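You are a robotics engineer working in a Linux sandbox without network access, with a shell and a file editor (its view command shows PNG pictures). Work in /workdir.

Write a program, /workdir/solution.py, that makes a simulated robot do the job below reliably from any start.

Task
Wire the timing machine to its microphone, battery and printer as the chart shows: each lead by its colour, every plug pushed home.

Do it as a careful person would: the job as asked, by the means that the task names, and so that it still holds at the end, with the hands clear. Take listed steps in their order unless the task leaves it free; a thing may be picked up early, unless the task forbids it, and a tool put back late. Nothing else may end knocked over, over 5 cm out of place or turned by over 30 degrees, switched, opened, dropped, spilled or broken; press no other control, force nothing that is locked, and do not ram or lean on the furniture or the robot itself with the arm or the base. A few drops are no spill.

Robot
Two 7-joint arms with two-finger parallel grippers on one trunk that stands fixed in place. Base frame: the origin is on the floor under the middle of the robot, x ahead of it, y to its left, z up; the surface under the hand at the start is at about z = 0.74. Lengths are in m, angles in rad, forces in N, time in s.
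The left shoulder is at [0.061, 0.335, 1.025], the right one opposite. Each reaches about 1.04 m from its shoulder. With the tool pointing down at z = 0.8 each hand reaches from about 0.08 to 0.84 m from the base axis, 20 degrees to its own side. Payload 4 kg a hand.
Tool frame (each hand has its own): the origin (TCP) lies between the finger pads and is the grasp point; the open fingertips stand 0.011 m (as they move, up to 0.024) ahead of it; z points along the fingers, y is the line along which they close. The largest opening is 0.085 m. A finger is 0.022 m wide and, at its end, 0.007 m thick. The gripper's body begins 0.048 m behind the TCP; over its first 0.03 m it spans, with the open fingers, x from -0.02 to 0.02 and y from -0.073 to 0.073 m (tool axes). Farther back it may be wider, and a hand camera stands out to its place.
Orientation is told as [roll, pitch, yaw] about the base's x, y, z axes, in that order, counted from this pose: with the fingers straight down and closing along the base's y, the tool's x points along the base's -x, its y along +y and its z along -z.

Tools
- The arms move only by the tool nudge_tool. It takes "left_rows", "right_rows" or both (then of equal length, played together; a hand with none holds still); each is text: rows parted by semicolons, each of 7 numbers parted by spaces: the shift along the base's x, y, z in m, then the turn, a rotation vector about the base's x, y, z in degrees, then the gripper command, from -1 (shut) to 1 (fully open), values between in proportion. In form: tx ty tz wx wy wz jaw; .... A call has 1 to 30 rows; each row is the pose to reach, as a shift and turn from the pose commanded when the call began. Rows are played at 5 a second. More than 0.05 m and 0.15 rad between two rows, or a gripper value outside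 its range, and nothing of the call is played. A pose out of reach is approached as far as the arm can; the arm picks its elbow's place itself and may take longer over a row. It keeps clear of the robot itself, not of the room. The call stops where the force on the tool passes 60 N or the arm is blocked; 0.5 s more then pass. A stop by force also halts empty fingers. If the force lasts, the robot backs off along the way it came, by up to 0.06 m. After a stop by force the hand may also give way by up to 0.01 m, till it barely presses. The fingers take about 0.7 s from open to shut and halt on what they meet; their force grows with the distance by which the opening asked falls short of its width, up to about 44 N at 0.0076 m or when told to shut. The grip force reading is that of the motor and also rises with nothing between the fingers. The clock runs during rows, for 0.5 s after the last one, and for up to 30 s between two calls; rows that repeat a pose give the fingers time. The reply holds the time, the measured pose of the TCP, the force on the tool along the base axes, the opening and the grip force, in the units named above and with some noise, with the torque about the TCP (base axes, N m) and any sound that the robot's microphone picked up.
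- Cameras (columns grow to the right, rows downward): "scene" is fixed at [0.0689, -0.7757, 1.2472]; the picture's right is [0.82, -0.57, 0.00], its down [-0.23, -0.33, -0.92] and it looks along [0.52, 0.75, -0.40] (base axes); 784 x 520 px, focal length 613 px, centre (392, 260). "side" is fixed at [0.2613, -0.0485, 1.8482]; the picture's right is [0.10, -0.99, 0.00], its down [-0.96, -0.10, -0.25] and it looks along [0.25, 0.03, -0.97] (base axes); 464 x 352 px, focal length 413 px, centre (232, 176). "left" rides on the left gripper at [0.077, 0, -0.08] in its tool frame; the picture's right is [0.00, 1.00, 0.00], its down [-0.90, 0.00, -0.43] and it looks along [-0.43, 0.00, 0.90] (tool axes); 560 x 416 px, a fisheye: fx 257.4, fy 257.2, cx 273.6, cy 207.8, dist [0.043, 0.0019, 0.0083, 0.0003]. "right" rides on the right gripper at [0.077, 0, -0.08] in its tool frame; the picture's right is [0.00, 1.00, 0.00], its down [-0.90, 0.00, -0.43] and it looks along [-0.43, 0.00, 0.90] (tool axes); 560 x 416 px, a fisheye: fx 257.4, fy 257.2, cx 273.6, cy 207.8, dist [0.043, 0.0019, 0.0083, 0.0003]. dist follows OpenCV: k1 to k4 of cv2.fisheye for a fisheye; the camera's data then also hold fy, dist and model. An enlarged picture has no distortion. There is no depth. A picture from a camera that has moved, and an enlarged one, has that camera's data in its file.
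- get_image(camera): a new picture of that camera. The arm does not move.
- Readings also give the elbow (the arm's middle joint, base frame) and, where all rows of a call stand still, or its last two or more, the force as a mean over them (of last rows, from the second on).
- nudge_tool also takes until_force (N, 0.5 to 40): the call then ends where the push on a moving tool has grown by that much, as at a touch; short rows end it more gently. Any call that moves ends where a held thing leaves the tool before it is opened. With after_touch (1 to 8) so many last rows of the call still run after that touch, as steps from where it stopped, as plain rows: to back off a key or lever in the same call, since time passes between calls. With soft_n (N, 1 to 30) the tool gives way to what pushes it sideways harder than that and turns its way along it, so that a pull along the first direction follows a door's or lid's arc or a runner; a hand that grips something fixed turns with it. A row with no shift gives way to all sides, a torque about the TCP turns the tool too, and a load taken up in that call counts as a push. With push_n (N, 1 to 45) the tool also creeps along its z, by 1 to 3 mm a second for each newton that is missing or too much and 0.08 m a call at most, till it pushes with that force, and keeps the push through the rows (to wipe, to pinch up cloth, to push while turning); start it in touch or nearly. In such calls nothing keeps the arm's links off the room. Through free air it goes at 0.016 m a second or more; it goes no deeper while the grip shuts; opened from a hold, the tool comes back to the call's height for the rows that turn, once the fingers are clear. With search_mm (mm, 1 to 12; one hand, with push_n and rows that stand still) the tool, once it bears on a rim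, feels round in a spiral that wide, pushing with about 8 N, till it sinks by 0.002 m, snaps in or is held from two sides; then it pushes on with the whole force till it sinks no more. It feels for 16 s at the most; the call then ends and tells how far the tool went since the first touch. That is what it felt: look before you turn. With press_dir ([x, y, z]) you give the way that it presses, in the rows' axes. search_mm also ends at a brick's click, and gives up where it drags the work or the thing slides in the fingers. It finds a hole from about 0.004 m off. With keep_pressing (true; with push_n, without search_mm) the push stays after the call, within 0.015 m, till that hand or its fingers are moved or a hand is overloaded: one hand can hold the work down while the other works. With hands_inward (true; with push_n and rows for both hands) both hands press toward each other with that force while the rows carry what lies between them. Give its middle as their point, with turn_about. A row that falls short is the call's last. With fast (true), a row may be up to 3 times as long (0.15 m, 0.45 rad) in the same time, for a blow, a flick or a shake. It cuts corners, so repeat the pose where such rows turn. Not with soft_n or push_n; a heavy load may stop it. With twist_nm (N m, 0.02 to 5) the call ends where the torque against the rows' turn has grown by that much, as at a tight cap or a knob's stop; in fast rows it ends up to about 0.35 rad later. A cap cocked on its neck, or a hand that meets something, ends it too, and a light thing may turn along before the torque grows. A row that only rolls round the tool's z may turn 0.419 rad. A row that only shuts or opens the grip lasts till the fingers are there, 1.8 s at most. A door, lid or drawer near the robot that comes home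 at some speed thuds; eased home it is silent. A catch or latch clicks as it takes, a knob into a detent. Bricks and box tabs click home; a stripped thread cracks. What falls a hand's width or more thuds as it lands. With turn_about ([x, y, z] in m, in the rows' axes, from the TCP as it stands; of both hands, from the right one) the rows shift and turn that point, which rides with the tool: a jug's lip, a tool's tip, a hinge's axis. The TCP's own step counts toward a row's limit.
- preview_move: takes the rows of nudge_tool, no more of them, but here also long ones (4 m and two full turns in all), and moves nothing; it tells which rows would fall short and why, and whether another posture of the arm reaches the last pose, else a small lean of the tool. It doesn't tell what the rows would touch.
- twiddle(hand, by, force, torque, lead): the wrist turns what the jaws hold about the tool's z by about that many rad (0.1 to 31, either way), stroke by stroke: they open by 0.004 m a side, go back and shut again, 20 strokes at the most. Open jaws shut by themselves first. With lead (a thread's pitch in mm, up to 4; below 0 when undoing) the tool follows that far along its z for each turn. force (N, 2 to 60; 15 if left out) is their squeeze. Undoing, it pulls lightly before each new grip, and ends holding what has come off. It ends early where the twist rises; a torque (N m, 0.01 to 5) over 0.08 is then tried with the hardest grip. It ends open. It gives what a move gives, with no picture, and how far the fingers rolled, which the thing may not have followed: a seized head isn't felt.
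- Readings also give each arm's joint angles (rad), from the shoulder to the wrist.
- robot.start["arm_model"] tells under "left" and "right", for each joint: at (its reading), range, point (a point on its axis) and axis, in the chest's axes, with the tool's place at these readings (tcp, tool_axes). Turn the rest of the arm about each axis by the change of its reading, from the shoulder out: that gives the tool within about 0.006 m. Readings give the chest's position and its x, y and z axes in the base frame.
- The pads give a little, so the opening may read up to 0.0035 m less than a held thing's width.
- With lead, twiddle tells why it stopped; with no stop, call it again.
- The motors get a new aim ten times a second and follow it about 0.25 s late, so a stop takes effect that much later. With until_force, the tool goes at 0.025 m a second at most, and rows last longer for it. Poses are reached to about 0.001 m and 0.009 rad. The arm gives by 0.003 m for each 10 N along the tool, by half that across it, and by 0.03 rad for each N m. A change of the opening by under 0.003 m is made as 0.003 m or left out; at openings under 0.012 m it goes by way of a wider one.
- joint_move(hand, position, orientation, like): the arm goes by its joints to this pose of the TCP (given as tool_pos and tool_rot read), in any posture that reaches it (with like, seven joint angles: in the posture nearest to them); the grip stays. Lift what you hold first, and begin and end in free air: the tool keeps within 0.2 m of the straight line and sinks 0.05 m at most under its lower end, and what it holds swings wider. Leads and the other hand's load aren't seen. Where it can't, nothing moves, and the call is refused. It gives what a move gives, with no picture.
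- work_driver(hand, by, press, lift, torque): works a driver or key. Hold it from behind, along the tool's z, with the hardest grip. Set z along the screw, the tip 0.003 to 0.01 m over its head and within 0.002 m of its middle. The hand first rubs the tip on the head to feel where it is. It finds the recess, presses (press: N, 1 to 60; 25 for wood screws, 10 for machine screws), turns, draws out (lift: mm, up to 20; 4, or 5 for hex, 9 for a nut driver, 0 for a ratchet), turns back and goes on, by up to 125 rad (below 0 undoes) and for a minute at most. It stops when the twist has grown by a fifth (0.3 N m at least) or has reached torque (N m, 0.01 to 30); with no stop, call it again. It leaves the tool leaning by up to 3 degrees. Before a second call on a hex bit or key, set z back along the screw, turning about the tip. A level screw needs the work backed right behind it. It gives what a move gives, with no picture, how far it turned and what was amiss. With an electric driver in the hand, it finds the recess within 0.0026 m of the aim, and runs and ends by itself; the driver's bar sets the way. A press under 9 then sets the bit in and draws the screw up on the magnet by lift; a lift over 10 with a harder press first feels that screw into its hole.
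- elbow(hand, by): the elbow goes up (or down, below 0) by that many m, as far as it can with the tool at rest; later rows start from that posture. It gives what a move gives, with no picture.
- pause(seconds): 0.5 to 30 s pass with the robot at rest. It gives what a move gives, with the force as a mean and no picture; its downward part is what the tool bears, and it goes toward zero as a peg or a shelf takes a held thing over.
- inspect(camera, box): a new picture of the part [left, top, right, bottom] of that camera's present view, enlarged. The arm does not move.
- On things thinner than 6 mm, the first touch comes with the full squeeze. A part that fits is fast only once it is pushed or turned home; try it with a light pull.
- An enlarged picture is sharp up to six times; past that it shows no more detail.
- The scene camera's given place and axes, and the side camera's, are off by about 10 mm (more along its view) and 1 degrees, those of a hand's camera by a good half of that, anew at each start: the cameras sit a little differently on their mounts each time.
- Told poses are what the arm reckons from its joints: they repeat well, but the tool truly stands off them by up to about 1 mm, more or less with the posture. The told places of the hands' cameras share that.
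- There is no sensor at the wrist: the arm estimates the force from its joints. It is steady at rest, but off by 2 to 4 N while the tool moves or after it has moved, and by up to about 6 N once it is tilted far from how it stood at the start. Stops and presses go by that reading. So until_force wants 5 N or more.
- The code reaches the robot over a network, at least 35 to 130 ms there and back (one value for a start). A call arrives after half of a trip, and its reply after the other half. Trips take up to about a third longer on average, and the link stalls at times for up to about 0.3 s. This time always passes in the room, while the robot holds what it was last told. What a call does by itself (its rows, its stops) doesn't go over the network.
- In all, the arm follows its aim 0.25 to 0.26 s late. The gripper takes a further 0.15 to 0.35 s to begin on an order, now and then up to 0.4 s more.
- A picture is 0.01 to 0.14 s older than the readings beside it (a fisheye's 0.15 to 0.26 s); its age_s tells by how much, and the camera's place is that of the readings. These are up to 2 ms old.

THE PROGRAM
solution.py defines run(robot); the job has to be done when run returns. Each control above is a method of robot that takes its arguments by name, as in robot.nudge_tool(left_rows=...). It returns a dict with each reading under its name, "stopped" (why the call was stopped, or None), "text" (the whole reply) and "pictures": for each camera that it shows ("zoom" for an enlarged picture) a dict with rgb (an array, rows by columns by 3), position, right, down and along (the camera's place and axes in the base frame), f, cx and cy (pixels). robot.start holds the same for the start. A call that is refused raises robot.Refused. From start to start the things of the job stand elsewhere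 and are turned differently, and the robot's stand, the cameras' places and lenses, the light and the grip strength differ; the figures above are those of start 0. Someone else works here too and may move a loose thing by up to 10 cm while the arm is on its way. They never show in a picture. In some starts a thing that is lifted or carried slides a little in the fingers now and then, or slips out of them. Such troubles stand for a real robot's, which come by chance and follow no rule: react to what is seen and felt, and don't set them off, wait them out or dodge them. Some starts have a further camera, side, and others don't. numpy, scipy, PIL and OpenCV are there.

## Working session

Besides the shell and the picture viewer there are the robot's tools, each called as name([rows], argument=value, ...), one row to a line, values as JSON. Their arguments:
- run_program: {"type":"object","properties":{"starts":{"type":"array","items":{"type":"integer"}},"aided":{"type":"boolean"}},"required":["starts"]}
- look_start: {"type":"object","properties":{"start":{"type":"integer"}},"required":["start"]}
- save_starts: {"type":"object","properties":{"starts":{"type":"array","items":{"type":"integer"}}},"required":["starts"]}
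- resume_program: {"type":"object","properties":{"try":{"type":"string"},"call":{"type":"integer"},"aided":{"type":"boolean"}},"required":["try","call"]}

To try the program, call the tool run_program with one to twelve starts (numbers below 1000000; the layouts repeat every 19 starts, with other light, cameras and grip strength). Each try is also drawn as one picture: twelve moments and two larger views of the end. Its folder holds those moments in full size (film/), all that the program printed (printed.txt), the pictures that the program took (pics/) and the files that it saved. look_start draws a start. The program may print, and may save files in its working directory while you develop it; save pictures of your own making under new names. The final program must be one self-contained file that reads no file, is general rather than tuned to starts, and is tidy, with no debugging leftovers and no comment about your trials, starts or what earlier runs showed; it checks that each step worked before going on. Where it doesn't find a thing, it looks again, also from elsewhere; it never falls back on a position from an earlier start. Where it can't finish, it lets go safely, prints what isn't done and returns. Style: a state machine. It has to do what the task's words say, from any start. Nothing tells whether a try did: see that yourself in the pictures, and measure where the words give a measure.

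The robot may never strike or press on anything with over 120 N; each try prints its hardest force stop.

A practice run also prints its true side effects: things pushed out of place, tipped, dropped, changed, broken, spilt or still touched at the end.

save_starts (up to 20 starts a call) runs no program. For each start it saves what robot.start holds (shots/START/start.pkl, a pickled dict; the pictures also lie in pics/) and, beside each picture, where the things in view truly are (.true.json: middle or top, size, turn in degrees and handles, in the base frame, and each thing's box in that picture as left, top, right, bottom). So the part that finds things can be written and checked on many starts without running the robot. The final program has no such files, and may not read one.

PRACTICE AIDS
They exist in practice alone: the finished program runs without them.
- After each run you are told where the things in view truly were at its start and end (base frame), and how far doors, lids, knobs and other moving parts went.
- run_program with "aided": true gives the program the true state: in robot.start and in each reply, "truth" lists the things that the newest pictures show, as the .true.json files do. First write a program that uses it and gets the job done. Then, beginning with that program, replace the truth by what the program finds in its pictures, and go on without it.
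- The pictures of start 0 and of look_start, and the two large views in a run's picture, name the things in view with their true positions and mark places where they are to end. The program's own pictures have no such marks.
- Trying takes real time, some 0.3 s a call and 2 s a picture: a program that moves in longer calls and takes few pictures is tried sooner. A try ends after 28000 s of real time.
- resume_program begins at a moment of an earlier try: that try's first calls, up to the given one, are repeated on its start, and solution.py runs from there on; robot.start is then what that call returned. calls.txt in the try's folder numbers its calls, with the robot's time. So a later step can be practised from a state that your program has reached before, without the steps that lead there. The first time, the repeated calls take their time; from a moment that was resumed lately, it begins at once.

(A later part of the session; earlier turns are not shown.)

```bash
cd /workdir && sed -n 520,600p src/f_job.py; cat src/c_plug.py
```

```text
        return State.CHOOSE

    def clear_place(self):
        """The best pose nearby to lay the plug at: with room round it, in easy reach and towards its socket."""
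        plan, lead, plug = self.plan, self.lead, self.plug
        moving = plan.colours[lead.colour] & (np.linalg.norm(plan.points - middle_of(plug), axis=-1) < 0.09)
        moving |= cv2.dilate(plan.behind([placed(lead.tip, plug)]).astype(np.uint8), np.ones((7, 7))) > 0
        room = cv2.distanceTransform((plan.table & plan.seen & ~(plan.leads & ~moving)).astype(np.uint8), cv2.DIST_L2, 5)
        yaw = plug[3] + np.clip(np.clip(plug[3], -0.3, 0.3) - plug[3], -1.4, 1.4)
        spots = plan.points[::8, ::8].reshape(-1, 3)
        clear = np.min([plan.at(room, spots + s * heading(yaw)) * plan.CELL + spare
                        for s, spare in ((lead.tip_length, 0.012), (0.0, 0.0), (-0.014, 0.0), (-0.028, 0.0),
                                         (-0.045, 0.012))], 0)
        seat = backed(self.bench.seat(*self.key), 0.08)
        moved = np.linalg.norm(spots - plug[:3], axis=1)
        costs = moved + 0.6 * np.linalg.norm(spots - seat[:3], axis=1) - 10 * np.minimum(clear, 0.032) + (moved < 0.015)
        goals = [np.array([*spots[i, :2], TABLE + lead.thickness / 2, yaw, 0.0]) for i in np.argsort(costs)[:250]]
        return next((goal for goal in goals if self.ways(*self.key, goal, 0.015)), goals[0])

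    def relay(self, poses, opening, goal):
        """Take hold at the first of four tool poses, draw out, cross over and lay down at the last."""
        hand = self.hand
        grip, drawn, over, there = poses
        hand.travel(*raised(grip, 0.045), opening=opening)
        if not self.descend(*grip):
            self.fumbles[self.key] += 1
            return
        hand.go(opening=0.0)
        dbg('relay gap', hand.read('finger_gap'))  #DBG
        moved = hand.feel(*drawn) and hand.feel(np.array([*hand.tcp[:2], over[0][2]])) and self.convey(*over)
        hand.go(np.array([*hand.tcp[:2], there[0][2] + 0.001]), step=0.005, until_force=7)
        hand.go(opening=opening + 0.002)
        self.forget(self.plug)
        if moved:
            self.bench.loose[self.lead].append(Sighting(goal, 1.0, True))

    def check(self):
        """Look at every socket once more; a plug that is no longer home is done again."""
        bench = self.bench
        count = len(self.home)
        for name, device in bench.devices.items():
            hand = bench.hand_for(device.pose[1])
            ends = [(lead, end) for lead in bench.leads for end in bench.plugged[lead] if lead.sockets[end][0] == name]
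            if ends and bench.locate(hand, device):
                for self.lead, self.end in ends:
                    if self.needs_press(hand):
                        return State.REGRIP
        self.scans = 0
        return State.CHOOSE if len(self.home) < count else State.FINISH

    def finish(self):
        """Take the hands clear and report what is not done."""
        for hand in self.bench.hands:
            hand.park()
        if self.problem:
            print(f"Stopped: {self.problem}.")
        left = [f"{lead.colour} lead at {' '.join(lead.sockets[end])}"
                for lead, end in self.tries if (lead, end) not in self.home]
        print("Not done: " + "; ".join(left) + "." if left else "All ten plugs are home.")
        return State.DONE


# ---------------------------------------------------------------- the leads

BODY_LENGTH, SLEEVE_LENGTH = 0.028, 0.010
CABLE_OPENING = 0.014
WOOD_TINT = (-52, 10, 0.45, 1.2)


def ring(along, width, height, corner):
    """Points round a cross-section with rounded corners, in a plug's axes."""
    angles = np.radians(np.arange(0, 360, 90)[:, None] + np.linspace(0, 90, 5))
    signs = np.sign(np.stack([np.cos(angles), np.sin(angles)], -1).sum(1, keepdims=True))
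    points = signs * [width / 2 - corner, height / 2 - corner] + corner * np.stack([np.cos(angles), np.sin(angles)], -1)
    return np.insert(points.reshape(-1, 2), 0, along, axis=1)


class Lead:
    """A cable with a like plug at each end.

    A plug's pose is x, y, z of its shoulder (where the metal tip leaves the body), yaw and rise.
    """

    def __init__(self, colour, sockets, body, tip, tint, contrast):
        self.colour, self.sockets = colour, sockets
        self.width, self.height = body[0], body[-1]
        self.tip_length = tip[0]
        self.tint, self.contrast = tint, np.array(contrast, np.float32)
        self.round = len(body) == 1
        if self.round:
            sections = ((0.0, 0.0014), (-0.0007, 0.0), (0.001 - BODY_LENGTH, 0.0), (-BODY_LENGTH, 0.002))
            self.body = np.vstack([ring(s, *(body[0] - less) * np.array([1, 1, 0.5])) for s, less in sections])
            self.grip_width = self.thickness = body[0] * np.cos(np.pi / 8)
        else:
            corner = 0.0019
            self.body = np.vstack([
                ring(end + way * corner * (1 - np.cos(a)), *(np.array(body) - 2 * corner * (1 - np.sin(a))),
                     corner * np.sin(a))
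                for end, way in ((0.0, -1), (-BODY_LENGTH, 1)) for a in np.radians([10, 45, 90])])
            self.grip_width, self.thickness = body
        self.sleeve = np.vstack([ring(-BODY_LENGTH, 0.0076, 0.0076, 0.0038),
                                 ring(-BODY_LENGTH - SLEEVE_LENGTH, 0.0056, 0.0056, 0.0028)])
        self.tip = np.vstack([ring(s, tip[1], tip[-1], tip[-1] / 2) for s in (0.0, tip[0])])
        self.opening = self.width + 0.008

    def shows(self, tint, brightness):
        """Which pixels have this lead's colour, from their tint and brightness against the mat."""
        match = has_hue(tint, *self.tint)
        return match & (brightness > 0.18) if self.colour == "white" else match

    def grip(self, plug, tilt, roll=0.0, above=0.0):
        """The tool pose that holds a plug by its body, with the fingertips short of its shoulder and underside."""
        ahead, below = fingertip_reach(tilt)
        frame = turned(plug[3], plug[4], roll)
        tcp = plug[:3] + frame @ [-ahead - 0.0035, 0.0, below + 0.0012 - self.thickness / 2 + above]
        return tcp, frame @ tool_axes(0.0, tilt)

    def rim(self, view, pose):
        """Points along the body's outline in a view (in the plug's axes), and their outward directions."""
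        pixels = view.project(placed(self.body, pose))
        order = cv2.convexHull(pixels.astype(np.float32), clockwise=False, returnPoints=False).ravel()
        order = np.append(order, order[0])
        steps = np.diff(pixels[order], axis=0)
        run = np.append(0, np.cumsum(np.linalg.norm(steps, axis=1)))
        marks = np.arange(0, run[-1], 0.0006 / view.footprint(pose[:3]))
        side = np.searchsorted(run, marks, "right") - 1
        points = np.stack([np.interp(marks, run, self.body[order, i]) for i in range(3)], -1)
        normals = steps[side][:, ::-1] * [1, -1] / np.linalg.norm(steps[side], axis=1, keepdims=True)
        sleeve = cv2.convexHull(view.project(placed(self.sleeve, pose)).astype(np.float32))
        clear = [cv2.pointPolygonTest(sleeve, (float(u), float(v)), True) * view.footprint(pose[:3]) < -0.0007
                 for u, v in view.project(placed(points, pose))]
        return points[clear], normals[clear]

    def edges(self, view, pose, reach, held):
        """Outline points, outward directions and the pixels of the edges found near them."""
        points, normals = self.rim(view, pose)
        if held:
            bare = (points[:, 0] < 0.002 - BODY_LENGTH) | (abs(points[:, 1]) < self.grip_width / 2 - 0.0015)
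            points, normals = points[bare], normals[bare]
        step = 0.0001 / view.footprint(pose[:3])
        offsets = np.arange(-round(reach / 0.0001) - 8, round(reach / 0.0001) + 9) * step
        pixels = view.project(placed(points, pose))
        logs = np.log(view.rgb + np.float32(100))
        profiles = sum(lookup(logs, (pixels + side * step * normals[:, ::-1] * [1, -1])[:, None]
                              + offsets[:, None] * normals[:, None]) for side in (-2, 0, 2)) / 3
        slopes = -np.gradient(cv2.GaussianBlur(profiles, (17, 1), 2.0), axis=1)[:, 8:-8]
        falls = np.linalg.norm(np.maximum(slopes @ self.contrast.reshape(-1, 3).T, 0.0), axis=-1)
        peaks = (falls * np.exp(-0.5 * np.linspace(-1, 1, falls.shape[1]) ** 2))[:, 1:-1].argmax(1) + 1
        sizes = falls[np.arange(len(peaks)), peaks]
        shifts = [peak + np.clip(vertex(*fall[peak - 1:peak + 2]), -1, 1) for fall, peak in zip(falls, peaks)]
        found = pixels + ((np.array(shifts) + 8) * step + offsets[0])[:, None] * normals
        good = (sizes > max(0.15 * np.percentile(sizes, 80), 0.003)) & view.holds(found, 3)
        return points[good], normals[good], found[good], len(points)

    def fit(self, view, prior, leeway, reaches=(0.003, 0.0015, 0.0007), held=False):
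        """Refine a plug's pose on its outline, within a leeway along its own axes.

        Returns the pose and the share of the outline that the view bears out.
        """
        pose = prior
        for reach in reaches:
            points, normals, found, count = self.edges(view, pose, reach, held)

            def gaps(p):
                return ((view.project(placed(points, p)) - found) * normals).sum(1) * view.footprint(prior[:3])

            def cost(p):
                scaled = gaps(p) / (reach / 3)
                change = np.append((p - prior)[:3] @ turned(prior[3]), (p - prior)[3:])
                return np.append(scaled / (1 + scaled ** 2) ** 0.4, change / leeway * (reaches[-1] / reach))

            pose = least_squares(cost, pose, x_scale=[0.001, 0.001, 0.001, 0.05, 0.05], max_nfev=20).x
        return pose, np.sum(abs(gaps(pose)) < 0.0004) / count


def placed(points, pose):
    """Points in a plug's axes, in the base frame."""
    return points @ turned(pose[3], pose[4]).T + pose[:3]


def make_leads():
    """The five leads, each with the two sockets that the chart gives it, the left one first."""
    machine = "timing machine"
    return [
        Lead("yellow", (("microphone", "SIGNAL"), (machine, "SIGNAL")), (0.014,), (0.030, 0.00635),
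             (-78, 9, 0.62, 3.0), (0.5, 0.5, -1.0)),
        Lead("blue", (("microphone", "TURN"), (machine, "TURN")), (0.015, 0.013), (0.013, 0.012, 0.008),
             (114, 18, 0.17, 3.0), (-0.3, -0.9, 1.0)),
        Lead("red", ((machine, "12 V"), ("battery", "OUT 1")), (0.012,), (0.010, 0.0055),
             (-8, 14, 0.5, 3.0), (1.0, -1.0, 0.0)),
        Lead("white", ((machine, "DATA"), ("printer", "DATA")), (0.016, 0.010), (0.009, 0.012, 0.0045),
             (-38, 25, 0.06, 0.36), ((1.0, 0.0, -1.0), (0.22, 0.22, 0.0))),
        Lead("green", (("battery", "OUT 2"), ("printer", "12 V")), (0.012,), (0.010, 0.0055),
             (-128, 12, 0.42, 3.0), (-0.5, 1.0, -0.5))]


def tint_of(rgb):
    """Red and blue against green, on a log scale."""
    logs = np.log(np.asarray(rgb, np.float32) + 4.0)
    return logs[..., [0, 2]] - logs[..., 1:2]


def has_hue(tint, hue, tolerance, least, most):
    """Which tints lie in a wedge, given by its angle and half width in degrees and its range of strength."""
    along, aside = tint @ heading(np.radians(hue))[:2], tint @ leftward(np.radians(hue))[:2]
    return (along > least) & (along < most) & (abs(aside) < 0.04 + along * np.tan(np.radians(tolerance)))


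def backed(pose, by):
    """A plug's pose, drawn back along its heading."""
    return pose - np.append(by * heading(pose[3]), [0.0, 0.0])


def middle_of(pose):
    return placed(np.array([-BODY_LENGTH / 2, 0.0, 0.0]), pose)


def patch(middle, yaw, along, across):
    """A grid of points a millimetre apart over two ranges from a point, ahead and to the left."""
    s, t = np.meshgrid(np.arange(along[0], along[1] + 1e-4, 0.001), np.arange(across[0], across[1] + 1e-4, 0.001))
    return middle + s[..., None] * heading(yaw) + t[..., None] * leftward(yaw)


class Plan:
    """A view from above, laid flat on the table in cells of a millimetre and sorted by colour."""

    CELL = 0.001
    LEVEL = TABLE + 0.005

    def __init__(self, view, middle, half, mat_tint, leads, solids):
        self.view, self.origin = view, np.array(middle[:2]) - half
        rows, columns = np.indices((round(2 * half / self.CELL),) * 2)
        self.points = np.dstack([self.origin[0] + self.CELL * rows, self.origin[1] + self.CELL * columns,
                                 np.full(rows.shape, self.LEVEL)])
        pixels = view.project(self.points)
        rgb = lookup(cv2.GaussianBlur(view.rgb, (0, 0), 0.3 * self.CELL / view.footprint(self.points[0, 0])), pixels)
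        self.seen = view.holds(pixels, 2) & (rgb.max(-1) > 20) & ~self.behind(solids)
        self.seen[[0, -1]] = self.seen[:, [0, -1]] = False
        tint = tint_of(rgb)
        for _ in range(3):
            near = self.seen & (np.linalg.norm(tint - mat_tint, axis=-1) < 0.12)
            mat_tint = np.median(tint[near], 0) if near.sum() > 500 else mat_tint
        tint -= mat_tint
        light = np.log(rgb.mean(-1, dtype=np.float32) + 4.0)
        brightness = light - cv2.blur(cv2.morphologyEx(light, cv2.MORPH_OPEN, np.ones((25, 25))), (5, 5))
        self.colours = {lead.colour: self.seen & lead.shows(tint, brightness) for lead in leads}
        self.leads = np.any(list(self.colours.values()), 0)
        self.mat = self.seen & (np.linalg.norm(tint, axis=-1) < 0.12) & ~self.leads
        wood = self.seen & has_hue(tint, *WOOD_TINT)
        top = cv2.morphologyEx((self.mat | wood).astype(np.uint8), cv2.MORPH_OPEN, np.ones((7, 7)))
        self.table = cv2.morphologyEx(top, cv2.MORPH_CLOSE, np.ones((41, 41))) > 0
        self.plugs = {lead.colour: self.find_plugs(lead) for lead in leads}
        self.bulky = self.behind([placed(part, pose) for lead in leads for _, pose in self.plugs[lead.colour]
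                                  for part in (lead.body, lead.tip)])
        self.rgb = rgb  #DBG

    def cells(self, points):
        """Row and column where the camera's sight through each point meets the plan."""
        ray = np.asarray(points) - self.view.eye
        spots = self.view.eye + ray * ((self.LEVEL - self.view.eye[2]) / ray[..., 2:])
        return (spots[..., :2] - self.origin) / self.CELL

    def behind(self, solids):
        """The cells that convex things hide, each given by its corners."""
        mask = np.zeros(self.points.shape[:2], np.uint8)
        for corners in solids:
            cv2.fillConvexPoly(mask, cv2.convexHull(np.round(self.cells(corners)[:, ::-1]).astype(np.int32)), 1)
        return mask > 0

    def at(self, image, points):
        """A map's values at points."""
        cells = self.cells(points)
        return lookup(image.astype(np.float32), cells.reshape(1, -1, 2)[..., ::-1]).reshape(cells.shape[:-1])

    def shows(self, pose):
        """Whether a plug at this pose would be in full view."""
        return self.at(self.seen, patch(pose[:3], pose[3], (-0.045, 0.0), (-0.012, 0.012))).mean() > 0.97

    def find_plugs(self, lead):
        """Where a lead's plugs seem to lie: (score, pose), the best first."""
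        own = self.colours[lead.colour]
        others = cv2.dilate((self.leads & ~own).astype(np.uint8), np.ones((3, 3))) > 0
        evidence = np.where(own, 1.0, np.where(others | ~self.seen, 0.45, 0.0)).astype(np.float32)
        mass = cv2.blur(own.astype(np.float32), (11, 11)) * self.table
        along, across = np.meshgrid(np.arange(-0.052, 0.0161, 0.001), np.arange(-0.013, 0.0131, 0.001))
        body = (abs(along + BODY_LENGTH / 2) < BODY_LENGTH / 2) & (abs(across) < lead.width / 2 - 0.0005)
        tail = (along < -BODY_LENGTH) & (abs(across) < 0.0021)
        around = ((abs(across) > np.where(along < -BODY_LENGTH - 0.002, 0.005, lead.width / 2 + 0.0015))
                  | (along > (0.011 if lead.colour == "white" else 0.002)))
        ahead = around & (along > 0) & (abs(across) < 0.004)
        weights = (0.75 * body / body.sum() + 0.25 * tail / tail.sum()
                   - 0.8 * around / around.sum() - 0.1 * ahead / ahead.sum()).astype(np.float32)
        matches = []
        while mass.max() > 0.5 and len(matches) < 600:
            row, column = np.unravel_index(mass.argmax(), mass.shape)
            cv2.circle(mass, (int(column), int(row)), 12, 0, -1)
            for yaw in np.radians(np.arange(-180, 180, 6)):
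                grid = patch(self.points[row, column], yaw, (-0.052, 0.044), (-0.019, 0.019))
                _, score, _, (i, j) = cv2.minMaxLoc(cv2.matchTemplate(self.at(evidence, grid), weights, cv2.TM_CCORR))
                matches.append((score, np.array([*grid[j + 13, i + 52, :2], TABLE + lead.thickness / 2, yaw, 0.0])))
        plugs = []
        for score, pose in sorted(matches, key=lambda match: -match[0]):
            if score < 0.62:
                break
            if not any(overlap(pose, other) for _, other in plugs):
                plugs.append((score, pose))
        return plugs

    def has_room(self, middle, yaw, opening, own):
        """Whether the open fingers can come down on both sides of a thing without meeting another."""
        foreign = cv2.dilate(self.behind([own]).astype(np.uint8), np.ones((5, 5))) == 0
        tips = patch(middle, yaw, (-0.012, 0.012), (-opening / 2 - 0.008, opening / 2 + 0.008))
        links = patch(middle, yaw, (-0.012, 0.012), (-opening / 2 - 0.013, opening / 2 + 0.013))
        return (self.at((self.leads | ~self.seen) & foreign, tips).sum() < 10
                and self.at(self.bulky & foreign, links).sum() < 10)

    def is_covered(self, lead, pose):
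        """Whether another lead lies over a plug or crosses its tip."""
        others = self.leads & ~self.colours[lead.colour]
        body = patch(pose[:3], pose[3], (0.002 - BODY_LENGTH, -0.003), (0.002 - lead.width / 2, lead.width / 2 - 0.002))
        beside = [patch(pose[:3], pose[3], (0.0, lead.tip_length), sorted(side * np.array([0.0085, 0.011])))
                  for side in (-1, 1)]
        return self.at(others, body).sum() > 25 or all(self.at(others, strip).sum() > 4 for strip in beside)

    def is_free(self, lead, pose):
        """Whether a plug can be taken by its body and lifted."""
        own = placed(np.vstack([lead.body, lead.sleeve, lead.tip]), pose)
        return self.has_room(middle_of(pose), pose[3], lead.opening, own) and not self.is_covered(lead, pose)

    def holds_on(self, lead, pose):
        """The places behind a plug where the fingers can take its cable alone: (point, yaw towards the plug)."""
        path = self.trace(lead, pose)
        holds = []
        for i in range(3, len(path) - 3):
            point, ahead = path[i][0], path[i - 3][0] - path[i + 3][0]
            own = [spot + side * leftward(yaw) for spot, yaw in path[max(i - 4, 0):i + 5] for side in (-0.002, 0.002)]
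            yaw = np.arctan2(ahead[1], ahead[0])
            if self.at(self.table, point[None])[0] > 0.5 and self.has_room(point, yaw, CABLE_OPENING, np.array(own)):
                holds.append((point, yaw))
        return holds

    def trace(self, lead, pose):
        """The cable behind a plug: (point, yaw towards the plug) at every 4 mm where it is on top."""
        own = cv2.GaussianBlur(self.colours[lead.colour].astype(np.float32), (0, 0), 1.2)
        point, yaw = placed(np.array([-BODY_LENGTH - SLEEVE_LENGTH, 0.0, 0.0]), pose), pose[3]
        path, missed = [], 0
        for _ in range(40):
            turns = yaw + np.radians(np.arange(-24, 25, 3))
            values = np.array([self.at(own, point - np.outer([0.004, 0.008, 0.012], heading(turn))).mean()
                               - 0.3 * abs(turn - yaw) for turn in turns])
            missed = 0 if values.max() > 0.3 else missed + 1
            yaw = yaw if missed else turns[values.argmax()]
            point = point - 0.004 * heading(yaw)
            if missed > 6:
                break
            if self.at(own, point[None])[0] > 0.5:
                path.append((point, yaw))
        return path


def overlap(pose, other):
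    """Whether two plugs at these poses would take up the same place."""
    line = np.outer(np.linspace(-BODY_LENGTH, 0.0, 6), [1.0, 0.0, 0.0])
    return np.linalg.norm(placed(line, pose)[:, None, :2] - placed(line, other)[None, :, :2], axis=-1).min() < 0.008
```

```bash
cd /workdir && cat src/e_bench.py; cat src/x_rec.py src/x_run.py; cat flt.sh fits.py
```

```text
# ---------------------------------------------------------------- the bench

MICROPHONE, MACHINE = "microphone", "timing machine"
GRIP_TILTS = np.radians([20, 27, 34, 15])
SIGHTING_GAP = 0.020
# Where to look for the devices from: y, then x, height over the table, yaw and tilt in degrees.
LOOKOUTS = [(0.12, 0.42, 0.21, 0, 30), (0.30, 0.44, 0.21, 0, 25), (-0.20, 0.42, 0.21, 0, 30),
            (0.10, 0.35, 0.19, 0, 20), (0.20, 0.36, 0.19, 25, 15), (-0.10, 0.35, 0.19, -15, 20),
            (-0.36, 0.46, 0.21, 0, 25), (0.20, 0.54, 0.20, 10, 30), (-0.20, 0.54, 0.20, 0, 30),
            (0.46, 0.46, 0.21, -10, 25), (-0.02, 0.46, 0.20, 20, 30)]
# Views that tell a camera's mount: distance from the front, then bearing, tilt and roll in degrees.
CALIBRATION_VIEWS = [(0.21, 0, 20, 0), (0.21, 25, 20, -18), (0.22, 25, 22, 20), (0.16, 0, 2, 0),
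                     (0.22, -25, 22, -20), (0.21, -25, 20, 18), (0.18, 0, 36, 0), (0.28, 0, 24, 0)]
LOCATING_VIEWS = [(0.19, 0, 20, 0), (0.17, 20, 18, 0), (0.17, -20, 18, 0), (0.19, 30, 28, 15), (0.19, -30, 28, -15)]


@dataclass
class Sighting:
    """A loose plug as last seen."""
    pose: np.ndarray
    score: float
    free: bool


@dataclass
class Stance:
    """A way of holding a plug at its socket, with the poses in which the other hand can hold the device."""
    cost: float
    hand: Hand
    tilt: float
    roll: float
    room: float
    braces: list


def touching(device, place, axes):
    """The tool position at which the lowest part of the shut fingertips rests on a place of a device's top."""
    across, depth, height = place
    corners = np.array([(x, y, 0.024) for x in (-0.011, 0.011) for y in (-0.007, 0.007)]) @ np.swapaxes(axes, -1, -2)
    lowest = corners[..., 2].min(-1, keepdims=True)
    weights = np.exp((lowest - corners[..., 2]) / 0.002)[..., None]
    tip = np.concatenate([((weights * corners).sum(-2) / weights.sum(-2))[..., :2], lowest], -1)
    return device.point(across, height) + depth * heading(device.pose[2]) - tip


def above(tcp):
    return np.array([*tcp[:2], max(tcp[2] + 0.035, CLEAR_HEIGHT)])


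class Bench:
    """What the robot knows of the devices and leads, and its ways of finding out."""

    def __init__(self, robot):
        readings = dict(robot.start)
        self.hands = [Hand(robot, name, readings) for name in ("left", "right")]
        self.devices = make_devices()
        self.leads = make_leads()
        self.plugged = {lead: set() for lead in self.leads}
        self.loose = {lead: [] for lead in self.leads}
        self.known_stances = {}

    def open_ends(self, lead):
        return [end for end in (0, 1) if end not in self.plugged[lead]]

    def note_plugged(self, lead, end, plugged):
        name, label = lead.sockets[end]
        for group, member in ((self.plugged[lead], end), (self.devices[name].taken, label)):
            (group.add if plugged else group.discard)(member)

    def seat(self, lead, end):
        """The pose of a plug that is home in one of its lead's sockets."""
        name, label = lead.sockets[end]
        return np.array([*self.devices[name].socket(label), self.devices[name].pose[2], 0.0])

    def clearance(self, pose, opening, but=None):
        """How near the hand at a pose comes to a device."""
        return self.distance(pose[0] + hand_outline(opening) @ pose[1].T, but).min()

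    def distance(self, points, but=None):
        return np.min([device.distance(points) for device in self.devices.values() if device is not but], 0)

    def other(self, hand):
        return self.hands[hand is self.hands[0]]

    def take(self, hand):
        """Clear the table for one hand."""
        self.other(hand).park()
        return hand

    def approach(self, lead, end, tilt, roll):
        """The tool poses of bringing a plug down before its socket and pushing it home."""
        seat = self.seat(lead, end)
        before = backed(seat, lead.tip_length + SIGHTING_GAP)
        return [raised(lead.grip(before, tilt, roll), 0.03), lead.grip(before, tilt, roll),
                lead.grip(backed(seat, 0.015), tilt, roll), lead.grip(seat, tilt, roll)]

    def postures(self, lead, end):
        """How the hands can hold a plug at its socket: (cost, hand, tilt, roll, room from the other devices)."""
        device, postures = self.devices[lead.sockets[end][0]], []
        for tilt in GRIP_TILTS:
            for roll in np.radians([0, 14, -14, 26, -26] if lead.round else [0]):
                poses = self.approach(lead, end, tilt, roll)
                room = min(self.clearance(pose, lead.opening, device) for pose in poses)
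                for hand in self.hands if room > 0.003 else ():
                    slack = hand.slack(*poses)
                    cost = 3 * abs(tilt - GRIP_TILTS[0]) + 3 * abs(roll) - 200 * min(room, 0.012) - 20 * min(slack, 0.04)
                    postures += [(cost, hand, tilt, roll, room)] * bool(slack > 0)
        return sorted(postures, key=lambda posture: posture[0])

    def stances(self, lead, end):
        """The ways of working at a socket, the best first; only those with the device held, if there are any."""
        poses = np.array([device.pose for device in self.devices.values()])
        known = self.known_stances.get((lead, end))
        if known is None or np.any(abs(known[0] - poses) > [0.004, 0.004, 0.05, 1.0]):
            stances = {}
            for cost, hand, tilt, roll, room in self.postures(lead, end):
                if not getattr(stances.get((hand, tilt)), "braces", None):
                    effort, braces = self.braces(self.other(hand), lead, end, self.approach(lead, end, tilt, roll)[1:])
                    if braces or (hand, tilt) not in stances:
                        stances[hand, tilt] = Stance(cost + effort, hand, tilt, roll, room, braces)
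            usable = [stance for stance in stances.values() if stance.braces] or stances.values()
            known = self.known_stances[lead, end] = poses, sorted(usable, key=lambda stance: stance.cost)
        return known[1]

    def braces(self, hand, lead, end, taken):
        """Where a hand can press on a device's top, behind a socket and clear of the other hand's poses.

        Returns the cost of the best way, and a list of (across, depth and height of the place, tool axes).
        """
        name, label = lead.sockets[end]
        device, outline = self.devices[name], hand_outline(0.0)
        upper, line = outline[outline[:, 2] < 0.0], device.offsets[label]

        def room(tcp, axes):
            points = tcp[:, None] + upper @ axes.transpose(0, 2, 1)
            behind = device.depth + 0.05 - (points - device.point(0.0, 0.0)) @ heading(device.pose[2])
            return np.min([self.distance(points), behind, *(hand_distance(points, *pose) for pose in taken)], 0).min(1)

        angles = np.radians(np.reshape(np.meshgrid(np.arange(-20, 80, 14), np.arange(8, 61, 8.5),
                                                   np.arange(0, 360, 45)), (3, -1)).T)
        straight = np.arctan2(*(device.point(0.0, 0.0) - hand.shoulder)[1::-1])
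        leaning = (Rotation.from_euler("ZYZ", angles * [-hand.side, -1, 1] + [straight, 0, 0]).as_matrix()
                   @ FINGERS_DOWN)
        turn = Rotation.from_matrix(leaning @ FINGERS_DOWN.T).magnitude()
        options = []
        for place in {(np.clip(line - hand.side * aside, low, high), depth, height)
                      for low, high, depth, height in BARE_STRIPS[name] for aside in (0.0, 0.03)}:
            tcp = touching(device, place, leaning)
            slack = hand.slack((tcp, leaning))
            near = np.flatnonzero(slack > 0)
            gap = room(tcp[near], leaning[near])
            costs = (1.2 * angles[near, 1] + 0.3 * turn[near] + 20 * abs(place[0] - line) + 0.5 * (place[2] == 0.114)
                     - 80 * np.minimum(gap, 0.028) - 12 * np.minimum(slack[near], 0.05))
            options += [(cost, place, leaning[i]) for cost, i in zip(costs[gap > 0.010], near[gap > 0.010])]
        shares, braces = np.linspace(0, 1, 12)[:, None], []
        for cost, place, axes in sorted(options, key=lambda option: option[0])[:100]:
            tcp = touching(device, place, axes)
            back = Rotation.from_matrix(FINGERS_DOWN @ axes.T).as_rotvec()
            path = np.vstack([above(tcp) + shares * (goal - above(tcp)) for goal in (hand.berth, tcp)])
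            turns = Rotation.from_rotvec(np.vstack([shares * back, 0 * shares * back])).as_matrix() @ axes
            if len(braces) < 12 and room(path, turns).min() > 0.010:
                braces.append((cost, place, axes))
        return braces[0][0] if braces else 0.0, [brace[1:] for brace in braces]

    def is_handy(self, device, room, held=True):
        """Whether a hand gets to each open socket of a device with that much room, and the other can hold it."""
        ends = [(lead, end) for lead in self.leads for end in self.open_ends(lead) if lead.sockets[end][0] == device.name]
        return (all(any(posture[-1] >= room for posture in self.postures(*key)) for key in ends) and
                (not held or all(any(s.room >= room and s.braces for s in self.stances(*key)) for key in ends)))

    def roomy_pose(self, device, home):
        """The nearest pose of a device, not far from its home, at which it is handy; None if there is none."""
        def centre(pose):
            return pose[:2] + device.depth / 2 * heading(pose[2])[:2]

        start = device.pose
        moves = product(np.arange(-0.04, 0.001, 0.01), np.arange(0.0, 0.041, 0.01), np.radians(np.arange(-24, 1, 6)))
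        goals = [np.array([*(centre(home) + move[:2] - device.depth / 2 * heading(home[2] + move[2])[:2]),
                           home[2] + move[2], 0.0]) for move in moves if np.hypot(*move[:2]) < 0.041]
        goals.sort(key=lambda goal: np.linalg.norm(centre(goal) - centre(start)) + 0.12 * abs(goal[2] - start[2]))
        try:
            for (room, held), device.pose in product(((0.013, True), (0.007, True), (0.007, False)), goals):
                right_side = np.linspace(*device.corners()[4:6], 12)
                if self.distance(right_side, device).min() > 0.010 and self.is_handy(device, room, held):
                    return device.pose
        finally:
            device.pose = start
        return None

    def hand_for(self, y):
        """The hand to look at a place with: the one at work if it gets there, else the nearer."""
        for hand in self.hands:
            if not hand.parked and hand.side * y > -0.06:
                return self.take(hand)
        return self.take(self.hands[0 if y > 0 else 1])

    def find_devices(self, names):
        """Look along the bench until these devices are placed. Returns whether all are."""
        for name in names:
            self.devices[name].pose = None
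        for y, x, height, yaw, tilt in LOOKOUTS:
            missing = [self.devices[name] for name in names if self.devices[name].pose is None]
            if not missing:
                break
            hand, yaw = self.hand_for(y), np.radians(yaw)
            hand.travel(np.array([x, y, TABLE + height]), tool_axes(yaw, np.radians(tilt)), opening=FULL_OPENING)
            ahead = hand.tcp * [1, 1, 0] + TABLE * UP
            view = hand.look([ahead + 0.15 * heading(yaw) + u * leftward(yaw) for u in (-0.2, 0.2)]
                             + [ahead + 0.5 * heading(yaw) + 0.07 * UP, ahead + 0.02 * heading(yaw)])
            for device in missing:
                likeness, pose = device.search(view)
                dbg('search', y, device.name, round(likeness, 2), pose)  #DBG
                if likeness > 0.62 and not any(other.pose is not None and np.hypot(*(other.pose - pose)[:2]) < 0.07
                                               for other in self.devices.values()):
                    device.pose = pose * [1, 1, 1, 0]
        return all(self.devices[name].pose is not None for name in names)

    def facing(self, hand, device, distance, bearing, tilt, roll):
        """A tool pose from which the camera sees a device's front."""
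        yaw = device.pose[2] + np.radians(bearing)
        axes = tool_axes(yaw, np.radians(tilt), np.radians(roll))
        tcp = hand.below(device.point(0.0, 0.0) - distance * heading(yaw), axes)
        return np.array([*tcp[:2], CLEAR_HEIGHT + 0.0005 * abs(roll)]), axes

    def look_at(self, hand, device):
        half = device.half + 0.02
        return hand.look(device.point(np.array([-half, half, -half, half]), np.array([-0.01, -0.01, 0.08, 0.08])))

    def calibrate(self, hand):
        """Learn where a hand's camera sits, and the mat's tint in it. Returns whether that worked."""
        device, sightings = self.devices[MACHINE], []
        self.take(hand)
        for stance in CALIBRATION_VIEWS:
            pose = self.facing(hand, device, *stance)
            if not hand.reaches(pose):
                dbg('skip', stance)  #DBG
                continue
            hand.travel(*pose, opening=FULL_OPENING)
            view = self.look_at(hand, device)
            found = device.follow(view, device.pose, (0.014, 0.004, 0.002), 0.004)
            if found is None or device.likeness(view, found[0]) < 0.45:
                likeness, pose = device.search(view)
                found = device.follow(view, pose, (0.003,), 0.004) if likeness > 0.55 else None
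            if found is None:
                dbg('unseen', stance)  #DBG
                continue
            if hand.mat_tint is None:
                strip = device.point(np.linspace(-0.08, 0.08, 50), np.zeros(50), found[0])
                strip = strip - np.multiply.outer(np.linspace(0.025, 0.06, 20), heading(found[0][2]))[:, None]
                hand.mat_tint = np.median(tint_of(view.sample(strip)).reshape(-1, 2), 0)
            sightings.append((view, found[1]))
            misfit = hand.calibrate(device, sightings)
            dbg(len(found[1]), hand.mount * 1000, round(misfit, 2), device.pose)  #DBG
        if len(sightings) < 4 or misfit > 1.5:
            return False
        hand.lift += device.pose[3]
        device.pose[3] = 0.0
        return True

    def locate(self, hand, device):
        """Measure a device's pose with one hand, looking further if it has moved. Returns whether it was found."""
        last = device.pose
        for lookout in range(2):
            stands = [self.facing(hand, device, *stance) for stance in LOCATING_VIEWS]
            for stand in sorted(stands, key=lambda pose: -min(hand.slack(pose), 0.0))[:3]:
                self.take(hand).travel(*stand, opening=FULL_OPENING)
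                view = self.look_at(hand, device)
                found = device.follow(view, device.pose, (0.02, 0.004, 0.0015))
                if found is None or device.likeness(view, found[0]) < 0.6 - 0.05 * len(device.taken):
                    dbg('not followed', device.name, found and (len(found[1]), device.likeness(view, found[0])))  #DBG
                    likeness, pose = device.search(view)
                    found = device.follow(view, pose, (0.004, 0.0015)) if likeness > 0.65 else None
                if found is not None:
                    dbg('locate', device.name, len(found[1]), found[0], (found[0] - device.pose) * 1000, device.likeness(view, found[0]), np.median(abs(device.misfit(view, found[1], found[0]))))  #DBG
                    device.pose = found[0] * [1, 1, 1, 0]
                    return True
                dbg('NOT LOCATED', device.name)  #DBG
            if lookout or not self.find_devices([device.name]):
                break
        device.pose = last
        return False

    def examine(self, hand, lead, end):
        """How a plug sits in its socket, seen from where the device was located; None if it isn't there."""
        seat = self.seat(lead, end)
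        corners = [(s, t, 0.0) for s in (-0.04 - lead.tip_length, 0.01) for t in (-0.02, 0.02)]
        view = hand.look(placed(np.array(corners), seat))
        leeway = np.array([0.003, 0.0005, 0.0002, 0.04, 0.03])
        plug, share = max((lead.fit(view, backed(seat, gap), leeway) for gap in np.arange(0, lead.tip_length, 0.003)),
                          key=lambda fit: fit[1])
        dbg('examine', lead.colour, end, (plug - seat)[:3] @ turned(seat[3]) * 1000, (plug - seat)[3:], share, fit=(view, lead, plug, False))  #DBG
        return plug if share > 0.6 else None

    def look_down(self, hand, place, height):
        """Hold a hand's camera over a place, as nearly as the arm allows."""
        stands = []
        for tilt, roll, ahead in ((0, 0, 0.0), (-10, 0, 0.0), (0, 15, 0.0), (0, 0, 0.04), (10, 15, 0.0), (0, 30, 0.0),
                                  (-15, 0, 0.04), (15, 30, 0.0), (-20, 0, 0.08)):
            axes = tool_axes(0.0, np.radians(tilt), -hand.side * np.radians(roll))
            stands.append((hand.below(np.array([place[0] + ahead, place[1], TABLE + height]), axes), axes))
        self.take(hand).travel(*max(stands, key=lambda stand: min(hand.slack(stand), 0.005)))

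    def survey(self, hand, middle, half):
        """Make a plan of the table round a point from where a hand stands, and note the plugs in it."""
        view = hand.look([(middle[0] + i * half, middle[1] + j * half, TABLE)
                          for i, j in ((1, 0), (-1, 0), (0, 1), (0, -1))])
        solids = [device.corners() for device in self.devices.values()]
        solids += [placed(np.vstack([lead.body, lead.sleeve]), self.seat(lead, end))
                   for lead in self.leads for end in self.plugged[lead]]
        plan = Plan(view, middle, half, hand.mat_tint, self.leads, solids)
        for lead in self.leads:
            fresh = [Sighting(pose, score, plan.is_free(lead, pose))
                     for score, pose in plan.plugs[lead.colour] if plan.shows(pose)]
            stale = [old for old in self.loose[lead]
                     if not plan.shows(old.pose) and not any(overlap(old.pose, new.pose) for new in fresh)]
            self.loose[lead] = sorted(fresh + stale, key=lambda plug: -plug.score)[:len(self.open_ends(lead))]
        dbg('survey', hand.name, middle[:2], [(lead.colour, s.pose[[0, 1, 3]].round(3).tolist(), round(s.score, 2), s.free) for lead in self.leads for s in self.loose[lead]], plan=plan)  #DBG
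        return plan


import pickle as _pickle, time as _time
_CAP = 1100
class _Rec:
    def __init__(s, robot):
        s._r = robot; s.start = robot.start; s.Refused = robot.Refused; s.log = [('start', {}, robot.start, '')]; s.tag = ''
    def __getattr__(s, name):
        f = getattr(s._r, name)
        def g(**kw):
            if len(s.log) > _CAP: raise RuntimeError('call cap')
            r = f(**kw)
            s.log.append((name, kw, {k: v for k, v in r.items() if k != 'text' or name != 'nudge_tool'}, s.tag)); return r
        return g
    def save(s):
        out = []
        for n, kw, r, tag in s.log:
            r = dict(r)
            if 'pictures' in r:
                r['pictures'] = {c: dict(p, rgb=cv2.imencode('.jpg', p['rgb'], [cv2.IMWRITE_JPEG_QUALITY, 98, cv2.IMWRITE_JPEG_SAMPLING_FACTOR, cv2.IMWRITE_JPEG_SAMPLING_FACTOR_444])[1]) for c, p in r['pictures'].items()}
            out.append((n, kw, r, tag))
        _pickle.dump(out, open('log.pkl', 'wb'))


import traceback as _tb
_R = None; _OUT = []; _FITS = []
def dbg(*a, tag=None, plan=None, fit=None):
    if tag is not None: _R.tag = tag
    f = lambda x: ('%.4f' % x if isinstance(x, (float, np.floating)) else np.array2string(x, precision=3, suppress_small=True, max_line_width=300) if isinstance(x, np.ndarray) else str(x))
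    _OUT.append('%d ' % (len(_R.log) - 1) + ' '.join(f(x) for x in a))
    if fit is not None: v, l, p, h = fit; _FITS.append(('fit', len(_R.log) - 1, a[0], v.picture['f'], v.tcp, v.axes, v.eye, v.frame, l.colour, p, h))
    if plan is not None:
        im = np.zeros_like(plan.rgb); im[plan.seen] = (50, 40, 30); im[plan.seen & plan.table] = (120, 90, 60); im[plan.mat] = (90, 110, 130)
        for c, m in plan.colours.items(): im[m] = {'yellow': (255, 255, 0), 'blue': (0, 0, 255), 'red': (255, 0, 0), 'white': (255, 255, 255), 'green': (0, 255, 0)}[c]
        _FITS.append(('plan', len(_R.log) - 1, cv2.imencode('.png', im)[1], plan.origin, plan.plugs, plan.view.eye))
def run(robot):
    global _R
    _R = robot = _Rec(robot); del _OUT[:], _FITS[:]
    w = Wiring(robot)
    try:
        w.run()
    except Exception:
        _OUT.append(_tb.format_exc()); print(_tb.format_exc()[-600:])
    finally:
        b = w.bench; robot.save()
        open('dbg.txt', 'w').write('\n'.join(_OUT) + '\n')
        _pickle.dump(dict(mount={h.name: h.mount for h in b.hands}, lift={h.name: h.lift for h in b.hands}, tint={h.name: h.mat_tint for h in b.hands}, dev={n: d.pose for n, d in b.devices.items()}, fits=_FITS), open('notes.pkl', 'wb'))
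#!/bin/bash
# terse view of a run
grep -v "survey\|^[0-9]* search\|np.float\|descend\| locate \|  drive\|  before\|touch\|unloaded\|held\|near\|[0-9] braced\|  press\|  relax\|brace True\|carried True\|== \(CARRY\|AIM\|ENTER\|DRIVE\|RELEASE\|VERIFY\|BRACE\|CHOOSE\|GRASP\)" $1/dbg.txt | awk -v a=${2:-70} -v b=${3:-99999} '$1>=a && $1<=b' | cut -c1-140
import sys
from viz import *
run=sys.argv[1]; idx=[int(a) for a in sys.argv[2:]]
V={v.i:v for v in load(run)}; N=pickle.load(open(run+'/notes.pkl','rb')); L={l.colour:l for l in make_leads()}
ims=[]
for i in idx:
    v=V[i]; im=v.rgb.copy()
    for f in N['fits']:
        if f[0]=='fit' and f[1]==i:
            v.tcp,v.axes,v.eye,v.frame=f[4:8]; im=draw_fit(v,L[f[8]],f[9],f[10],im)
            for u in v.project(placed(L[f[8]].tip,f[9])): cv2.circle(im,tuple((u*16).round().astype(int)),10,(255,0,0),-1,cv2.LINE_AA,4)
    cv2.putText(im,f'{i} {v.tag}',(5,20),0,0.6,(255,0,0),2); ims.append(im)
sheet(ims,3,'v/a.png')
```

```bash
cd /workdir && cat src/b_front.py | head -120; python3 fits.py runs/016_start12 550 649; ls runs/016_start12; ./flt.sh runs/016_start12 480 700
```

```text
# ---------------------------------------------------------------- the devices

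SOCKET_HEIGHT = 0.040
LABEL_HEIGHT, TITLE_HEIGHT = 0.0571, 0.0139
LABEL_WIDTHS = {"SIGNAL": 0.0363, "TURN": 0.0271, "12 V": 0.0197, "DATA": 0.0259,
                "OUT 1": 0.0289, "OUT 2": 0.0289}
LETTER_WIDTHS = {" ": 28, "I": 28, "1": 56, "2": 56, "L": 61, "T": 61, "E": 67, "P": 67, "S": 67, "V": 67,
                 "Y": 67, "G": 78, "O": 78, "M": 83}
HOLES = {"SIGNAL": (0.0073,), "TURN": (0.0128, 0.0088), "DATA": (0.0128, 0.0053)}
BARREL_HOLE = (0.0063,)
HOLE_GREY, RIM_GREY, RIM_WIDTH = 34, 108, 0.0006
GRAIN = 0.0001
# The solid blocks of each device: from and to which depth, half width and height.
BLOCKS = {"microphone": [(0.0, 0.112, 0.056, 0.070), (0.034, 0.078, 0.036, 0.106), (0.038, 0.074, 0.028, 0.114)],
          "timing machine": [(0.0, 0.110, 0.102, 0.142)],
          "battery": [(0.0, 0.120, 0.056, 0.070)],
          "printer": [(0.0, 0.120, 0.056, 0.076), (0.055, 0.112, 0.040, 0.094)]}
# Bare strips of each top that can be pressed on: from and to where across, depth and height.
BARE_STRIPS = {"microphone": [(-0.042, 0.042, 0.018, 0.070), (-0.042, 0.042, 0.096, 0.070),
                              (-0.024, -0.024, 0.057, 0.114), (0.024, 0.024, 0.057, 0.114)],
               "timing machine": [(-0.080, 0.080, 0.045, 0.142), (-0.080, 0.080, 0.075, 0.142)],
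               "battery": [(-0.036, 0.036, 0.045, 0.070), (-0.036, 0.036, 0.085, 0.070)],
               "printer": [(-0.024, 0.024, 0.078, 0.094)]}


class Device:
    """A box with sockets in its front. Its pose is x, y, yaw and lift of the front's middle."""

    def __init__(self, name, title, labels, pitch, face_grey, ink_grey):
        self.name, self.blocks = name, np.array(BLOCKS[name])
        _, self.depth, half_width, self.height = self.blocks.max(0)
        self.width = 2 * half_width
        self.offsets = {label: (i - (len(labels) - 1) / 2) * pitch for i, label in enumerate(labels)}
        self.pose = None
        self.taken = set()
        self.marks = []
        self.half = half_width - 0.005
        self.drawing = np.full((round(0.066 / GRAIN), round(2 * self.half / GRAIN)), face_grey, np.float32)
        self.holes = np.zeros_like(self.drawing)
        for label, across in self.offsets.items():
            self._draw_socket(label, across)
            self._draw_word(label, across, LABEL_HEIGHT, LABEL_WIDTHS[label], 0.0071, ink_grey)
        self._draw_word(title[0], 0.0, TITLE_HEIGHT, *title[1:], ink_grey)

    def _draw_socket(self, label, across):
        rows, columns = np.indices(self.drawing.shape)
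        du = (columns + 0.5) * GRAIN - self.half - across
        dz = 0.070 - (rows + 0.5) * GRAIN - SOCKET_HEIGHT
        hole = HOLES.get(label, BARREL_HOLE)
        if len(hole) == 1:
            outside = np.hypot(du, dz) - hole[0] / 2
        else:
            outside = np.maximum(abs(du) - hole[0] / 2, abs(dz) - hole[1] / 2)
        self.drawing[outside < RIM_WIDTH] = RIM_GREY
        self.drawing[outside < 0] = HOLE_GREY
        self.holes[outside < 0] = 1.0
        self.marks.append((label, across, SOCKET_HEIGHT, hole[0] / 2 + 0.003, hole[-1] / 2 + 0.003))

    def _draw_word(self, text, across, height, width, letter_height, grey):
        letters = []
        for letter in text:
            sheet = np.zeros((160, 160), np.uint8)
            cv2.putText(sheet, letter, (20, 120), cv2.FONT_HERSHEY_SIMPLEX, 3.0, 255, 12, cv2.LINE_AA)
            left, top, wide, high = cv2.boundingRect(sheet)
            margin = 0 if letter in "ATVY" else 6
            glyph = sheet[top:top + high, left:left + wide] if wide else sheet
            glyph = cv2.resize(glyph, (LETTER_WIDTHS.get(letter, 72) - 2 * margin, 70))
            letters.append(np.pad(glyph, ((0, 0), (margin, margin))))
        sheet = np.hstack(letters)
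        left, _, wide, _ = cv2.boundingRect(sheet)
        columns, rows = round(width / GRAIN), round(letter_height / GRAIN)
        ink = cv2.resize(sheet[:, left:left + wide], (columns, rows)) / 255.0
        left = round((across + self.half) / GRAIN - columns / 2)
        top = round((0.070 - height) / GRAIN - rows / 2)
        patch = self.drawing[top:top + rows, left:left + columns]
        patch += (grey - patch) * ink
        self.marks.append((None, across, height, width / 2 + 0.0015, letter_height / 2 + 0.003))

    def expected(self, across, height, blur, holes=False):
        """The front's grey values on a grid, or only its holes."""
        small = cv2.resize(self.holes if holes else self.drawing, None, fx=0.5, fy=0.5, interpolation=cv2.INTER_AREA)
        small = cv2.GaussianBlur(small, (0, 0), blur / (2 * GRAIN))
        pixels = np.stack([across + self.half, 0.070 - height], -1) / (2 * GRAIN) - 0.5
        return lookup(small, np.clip(pixels, 0, np.array(small.shape[::-1]) - 1))

    def point(self, across, height, pose=None):
        x, y, yaw, lift = self.pose if pose is None else pose
        return (np.array([x, y, TABLE + lift]) - np.multiply.outer(across, leftward(yaw))
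                + np.multiply.outer(height, UP))

    def socket(self, label):
        return self.point(self.offsets[label], SOCKET_HEIGHT)

    def corners(self):
        ahead = heading(self.pose[2]) * self.depth
        return np.array([self.point(u * self.width / 2, z * self.height) + d * ahead
                         for u in (-1, 1) for z in (0, 1) for d in (0, 1)])

    def distance(self, points):
        """How far points are from the device (zero inside it)."""
        local = (points - self.point(0.0, 0.0)) @ turned(self.pose[2])
        return np.min([np.linalg.norm(local - np.clip(local, [near, -half, 0.0], [far, half, height]), axis=-1)
                       for near, far, half, height in self.blocks], 0)

    def uncovered(self, across, height):
        """Which places of the front are not behind a plug or its cable."""
        bare = np.ones(across.shape, bool)
        for label in self.taken:
            bare &= (height > 0.052) | (height > 0.030) & (abs(across - self.offsets[label]) > 0.022)
        return bare

    def has_colour(self, rgb):
        red, _, blue = np.log(np.maximum(rgb, 1.0))
        warmth = red - blue
        return {"microphone": warmth > 0.15, "battery": warmth < -0.4}.get(self.name, abs(warmth) < 0.45)

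    def search(self, view):
        """The best match of the whole front anywhere in a view: (likeness, pose)."""
calls.txt
dbg.txt
film
film.png
log.pkl
notes.pkl
pics
printed.txt
solution.py
483 == SCAN red 0 right
497 == INSPECT white 1 left
502 overhead [ 0.395 -0.08   0.745 -0.409  0.   ] 0.8582 True
503 stance left [20.  0.] 12
522 socket [-0.076 -0.535 -0.157] 0.9295
526 entry (0, 0) [3.981 0.137 0.367] [ 8.673 -1.665 -2.63 ] False
545 examine white 1 [ 0.595 -0.275  0.005] [ 0.006 -0.002] 1.0000
545 == INSPECT red 0 right
550 overhead [ 0.559  0.134  0.746  0.149 -0.   ] 0.7534 False
550 == FREE red 0 right
550 free [ 0.559  0.134  0.746  0.149 -0.   ] [0.531 0.081 0.746 0.149 0.   ] 0
550 NO HOLD
550 == INSPECT red 0 right
555 overhead [ 0.559  0.134  0.746  0.157 -0.001] 0.7483 False
555 == FREE red 0 right
555 free [ 0.559  0.134  0.746  0.157 -0.001] [0.531 0.084 0.746 0.157 0.   ] 0
555 NO HOLD
555 == INSPECT white 0 right
560 overhead [0.435 0.01  0.745 0.967 0.   ] 0.8370 False
560 == FREE white 0 right
560 free [0.435 0.01  0.745 0.967 0.   ] [0.49  0.018 0.745 0.3   0.   ] 32
561 free by right [ 0.405 -0.035  0.745] 1.0197 0.0000 0.0140 0.0000
567 relay gap 0.003
572 == INSPECT white 0 right
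578 overhead [0.479 0.03  0.745 0.779 0.   ] 0.9058 True
579 stance right [20.  0.] 12
598 socket [0.001 0.142 0.024] 0.9805
602 entry (0, 0) [ 2.654  0.284 -0.112] [ 7.61   1.895 -0.19 ] False
621 examine white 0 [ 0.065 -0.075  0.015] [ 0.014 -0.006] 0.9375
621 [(6.5, 'red', 0)]
621 == INSPECT red 0 right
628 overhead [ 0.559  0.137  0.746  0.287 -0.001] 0.1973 False
628 == SCAN red 0 right
642 [(19.5, 'red', 0)]
642 == INSPECT red 0 right
649 overhead [ 0.557  0.141  0.745  0.252 -0.   ] 0.9392 False
649 == FREE red 0 right
649 free [ 0.557  0.141  0.745  0.252 -0.   ] [0.531 0.079 0.746 0.252 0.   ] 0
649 NO HOLD
649 [(22.0, 'red', 0)]
649 == INSPECT red 0 right
654 overhead [ 0.557  0.141  0.745  0.257 -0.   ] 0.9320 False
654 == FREE red 0 right
654 free [ 0.557  0.141  0.745  0.257 -0.   ] [0.53  0.082 0.746 0.257 0.   ] 0
654 NO HOLD
654 [(25.0, 'red', 0)]
654 == INSPECT red 0 right
659 overhead [ 0.557  0.141  0.745  0.257 -0.   ] 0.9320 False
659 == FREE red 0 right
659 free [ 0.557  0.141  0.745  0.257 -0.   ] [0.53  0.081 0.746 0.257 0.   ] 0
659 NO HOLD
659 [(28.0, 'red', 0)]
659 == INSPECT red 0 right
664 overhead [ 0.557  0.142  0.745  0.258 -0.   ] 0.9452 False
664 == FREE red 0 right
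664 free [ 0.557  0.142  0.745  0.258 -0.   ] [0.53  0.082 0.746 0.258 0.   ] 0
664 NO HOLD
664 [(31.0, 'red', 0)]
664 == INSPECT red 0 right
669 overhead [ 0.557  0.141  0.745  0.259 -0.   ] 0.9388 False
669 == FREE red 0 right
669 free [ 0.557  0.141  0.745  0.259 -0.   ] [0.53  0.082 0.746 0.259 0.   ] 0
669 NO HOLD
669 [(34.0, 'red', 0)]
669 == INSPECT red 0 right
674 overhead [ 0.558  0.142  0.745  0.258 -0.   ] 0.9384 False
674 == FREE red 0 right
674 free [ 0.558  0.142  0.745  0.258 -0.   ] [0.53  0.082 0.746 0.258 0.   ] 0
674 NO HOLD
674 [(37.0, 'red', 0)]
674 == INSPECT red 0 right
679 overhead [ 0.557  0.141  0.745  0.256 -0.   ] 0.9320 False
679 == FREE red 0 right
679 free [ 0.557  0.141  0.745  0.256 -0.   ] [0.53  0.082 0.746 0.256 0.   ] 0
679 NO HOLD
679 [(40.0, 'red', 0)]
679 == INSPECT red 0 right
684 overhead [ 0.557  0.142  0.745  0.256 -0.001] 0.9864 False
684 == FREE red 0 right
684 free [ 0.557  0.142  0.745  0.256 -0.001] [0.53  0.082 0.746 0.256 0.   ] 0
684 NO HOLD
684 == CHECK red 0 right
689 examine yellow 0 [ 0.523 -0.136  0.047] [0.002 0.008] 1.0000
690 examine blue 0 [-0.983 -0.304  0.046] [ 0.018 -0.014] 0.9077
693 examine yellow 1 [ 0.647  0.232 -0.125] [-0.004  0.006] 1.0000
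694 examine blue 1 [-1.648 -0.176 -0.118] [ 0.013 -0.017] 0.9535
694 == REGRIP blue 1 right
```

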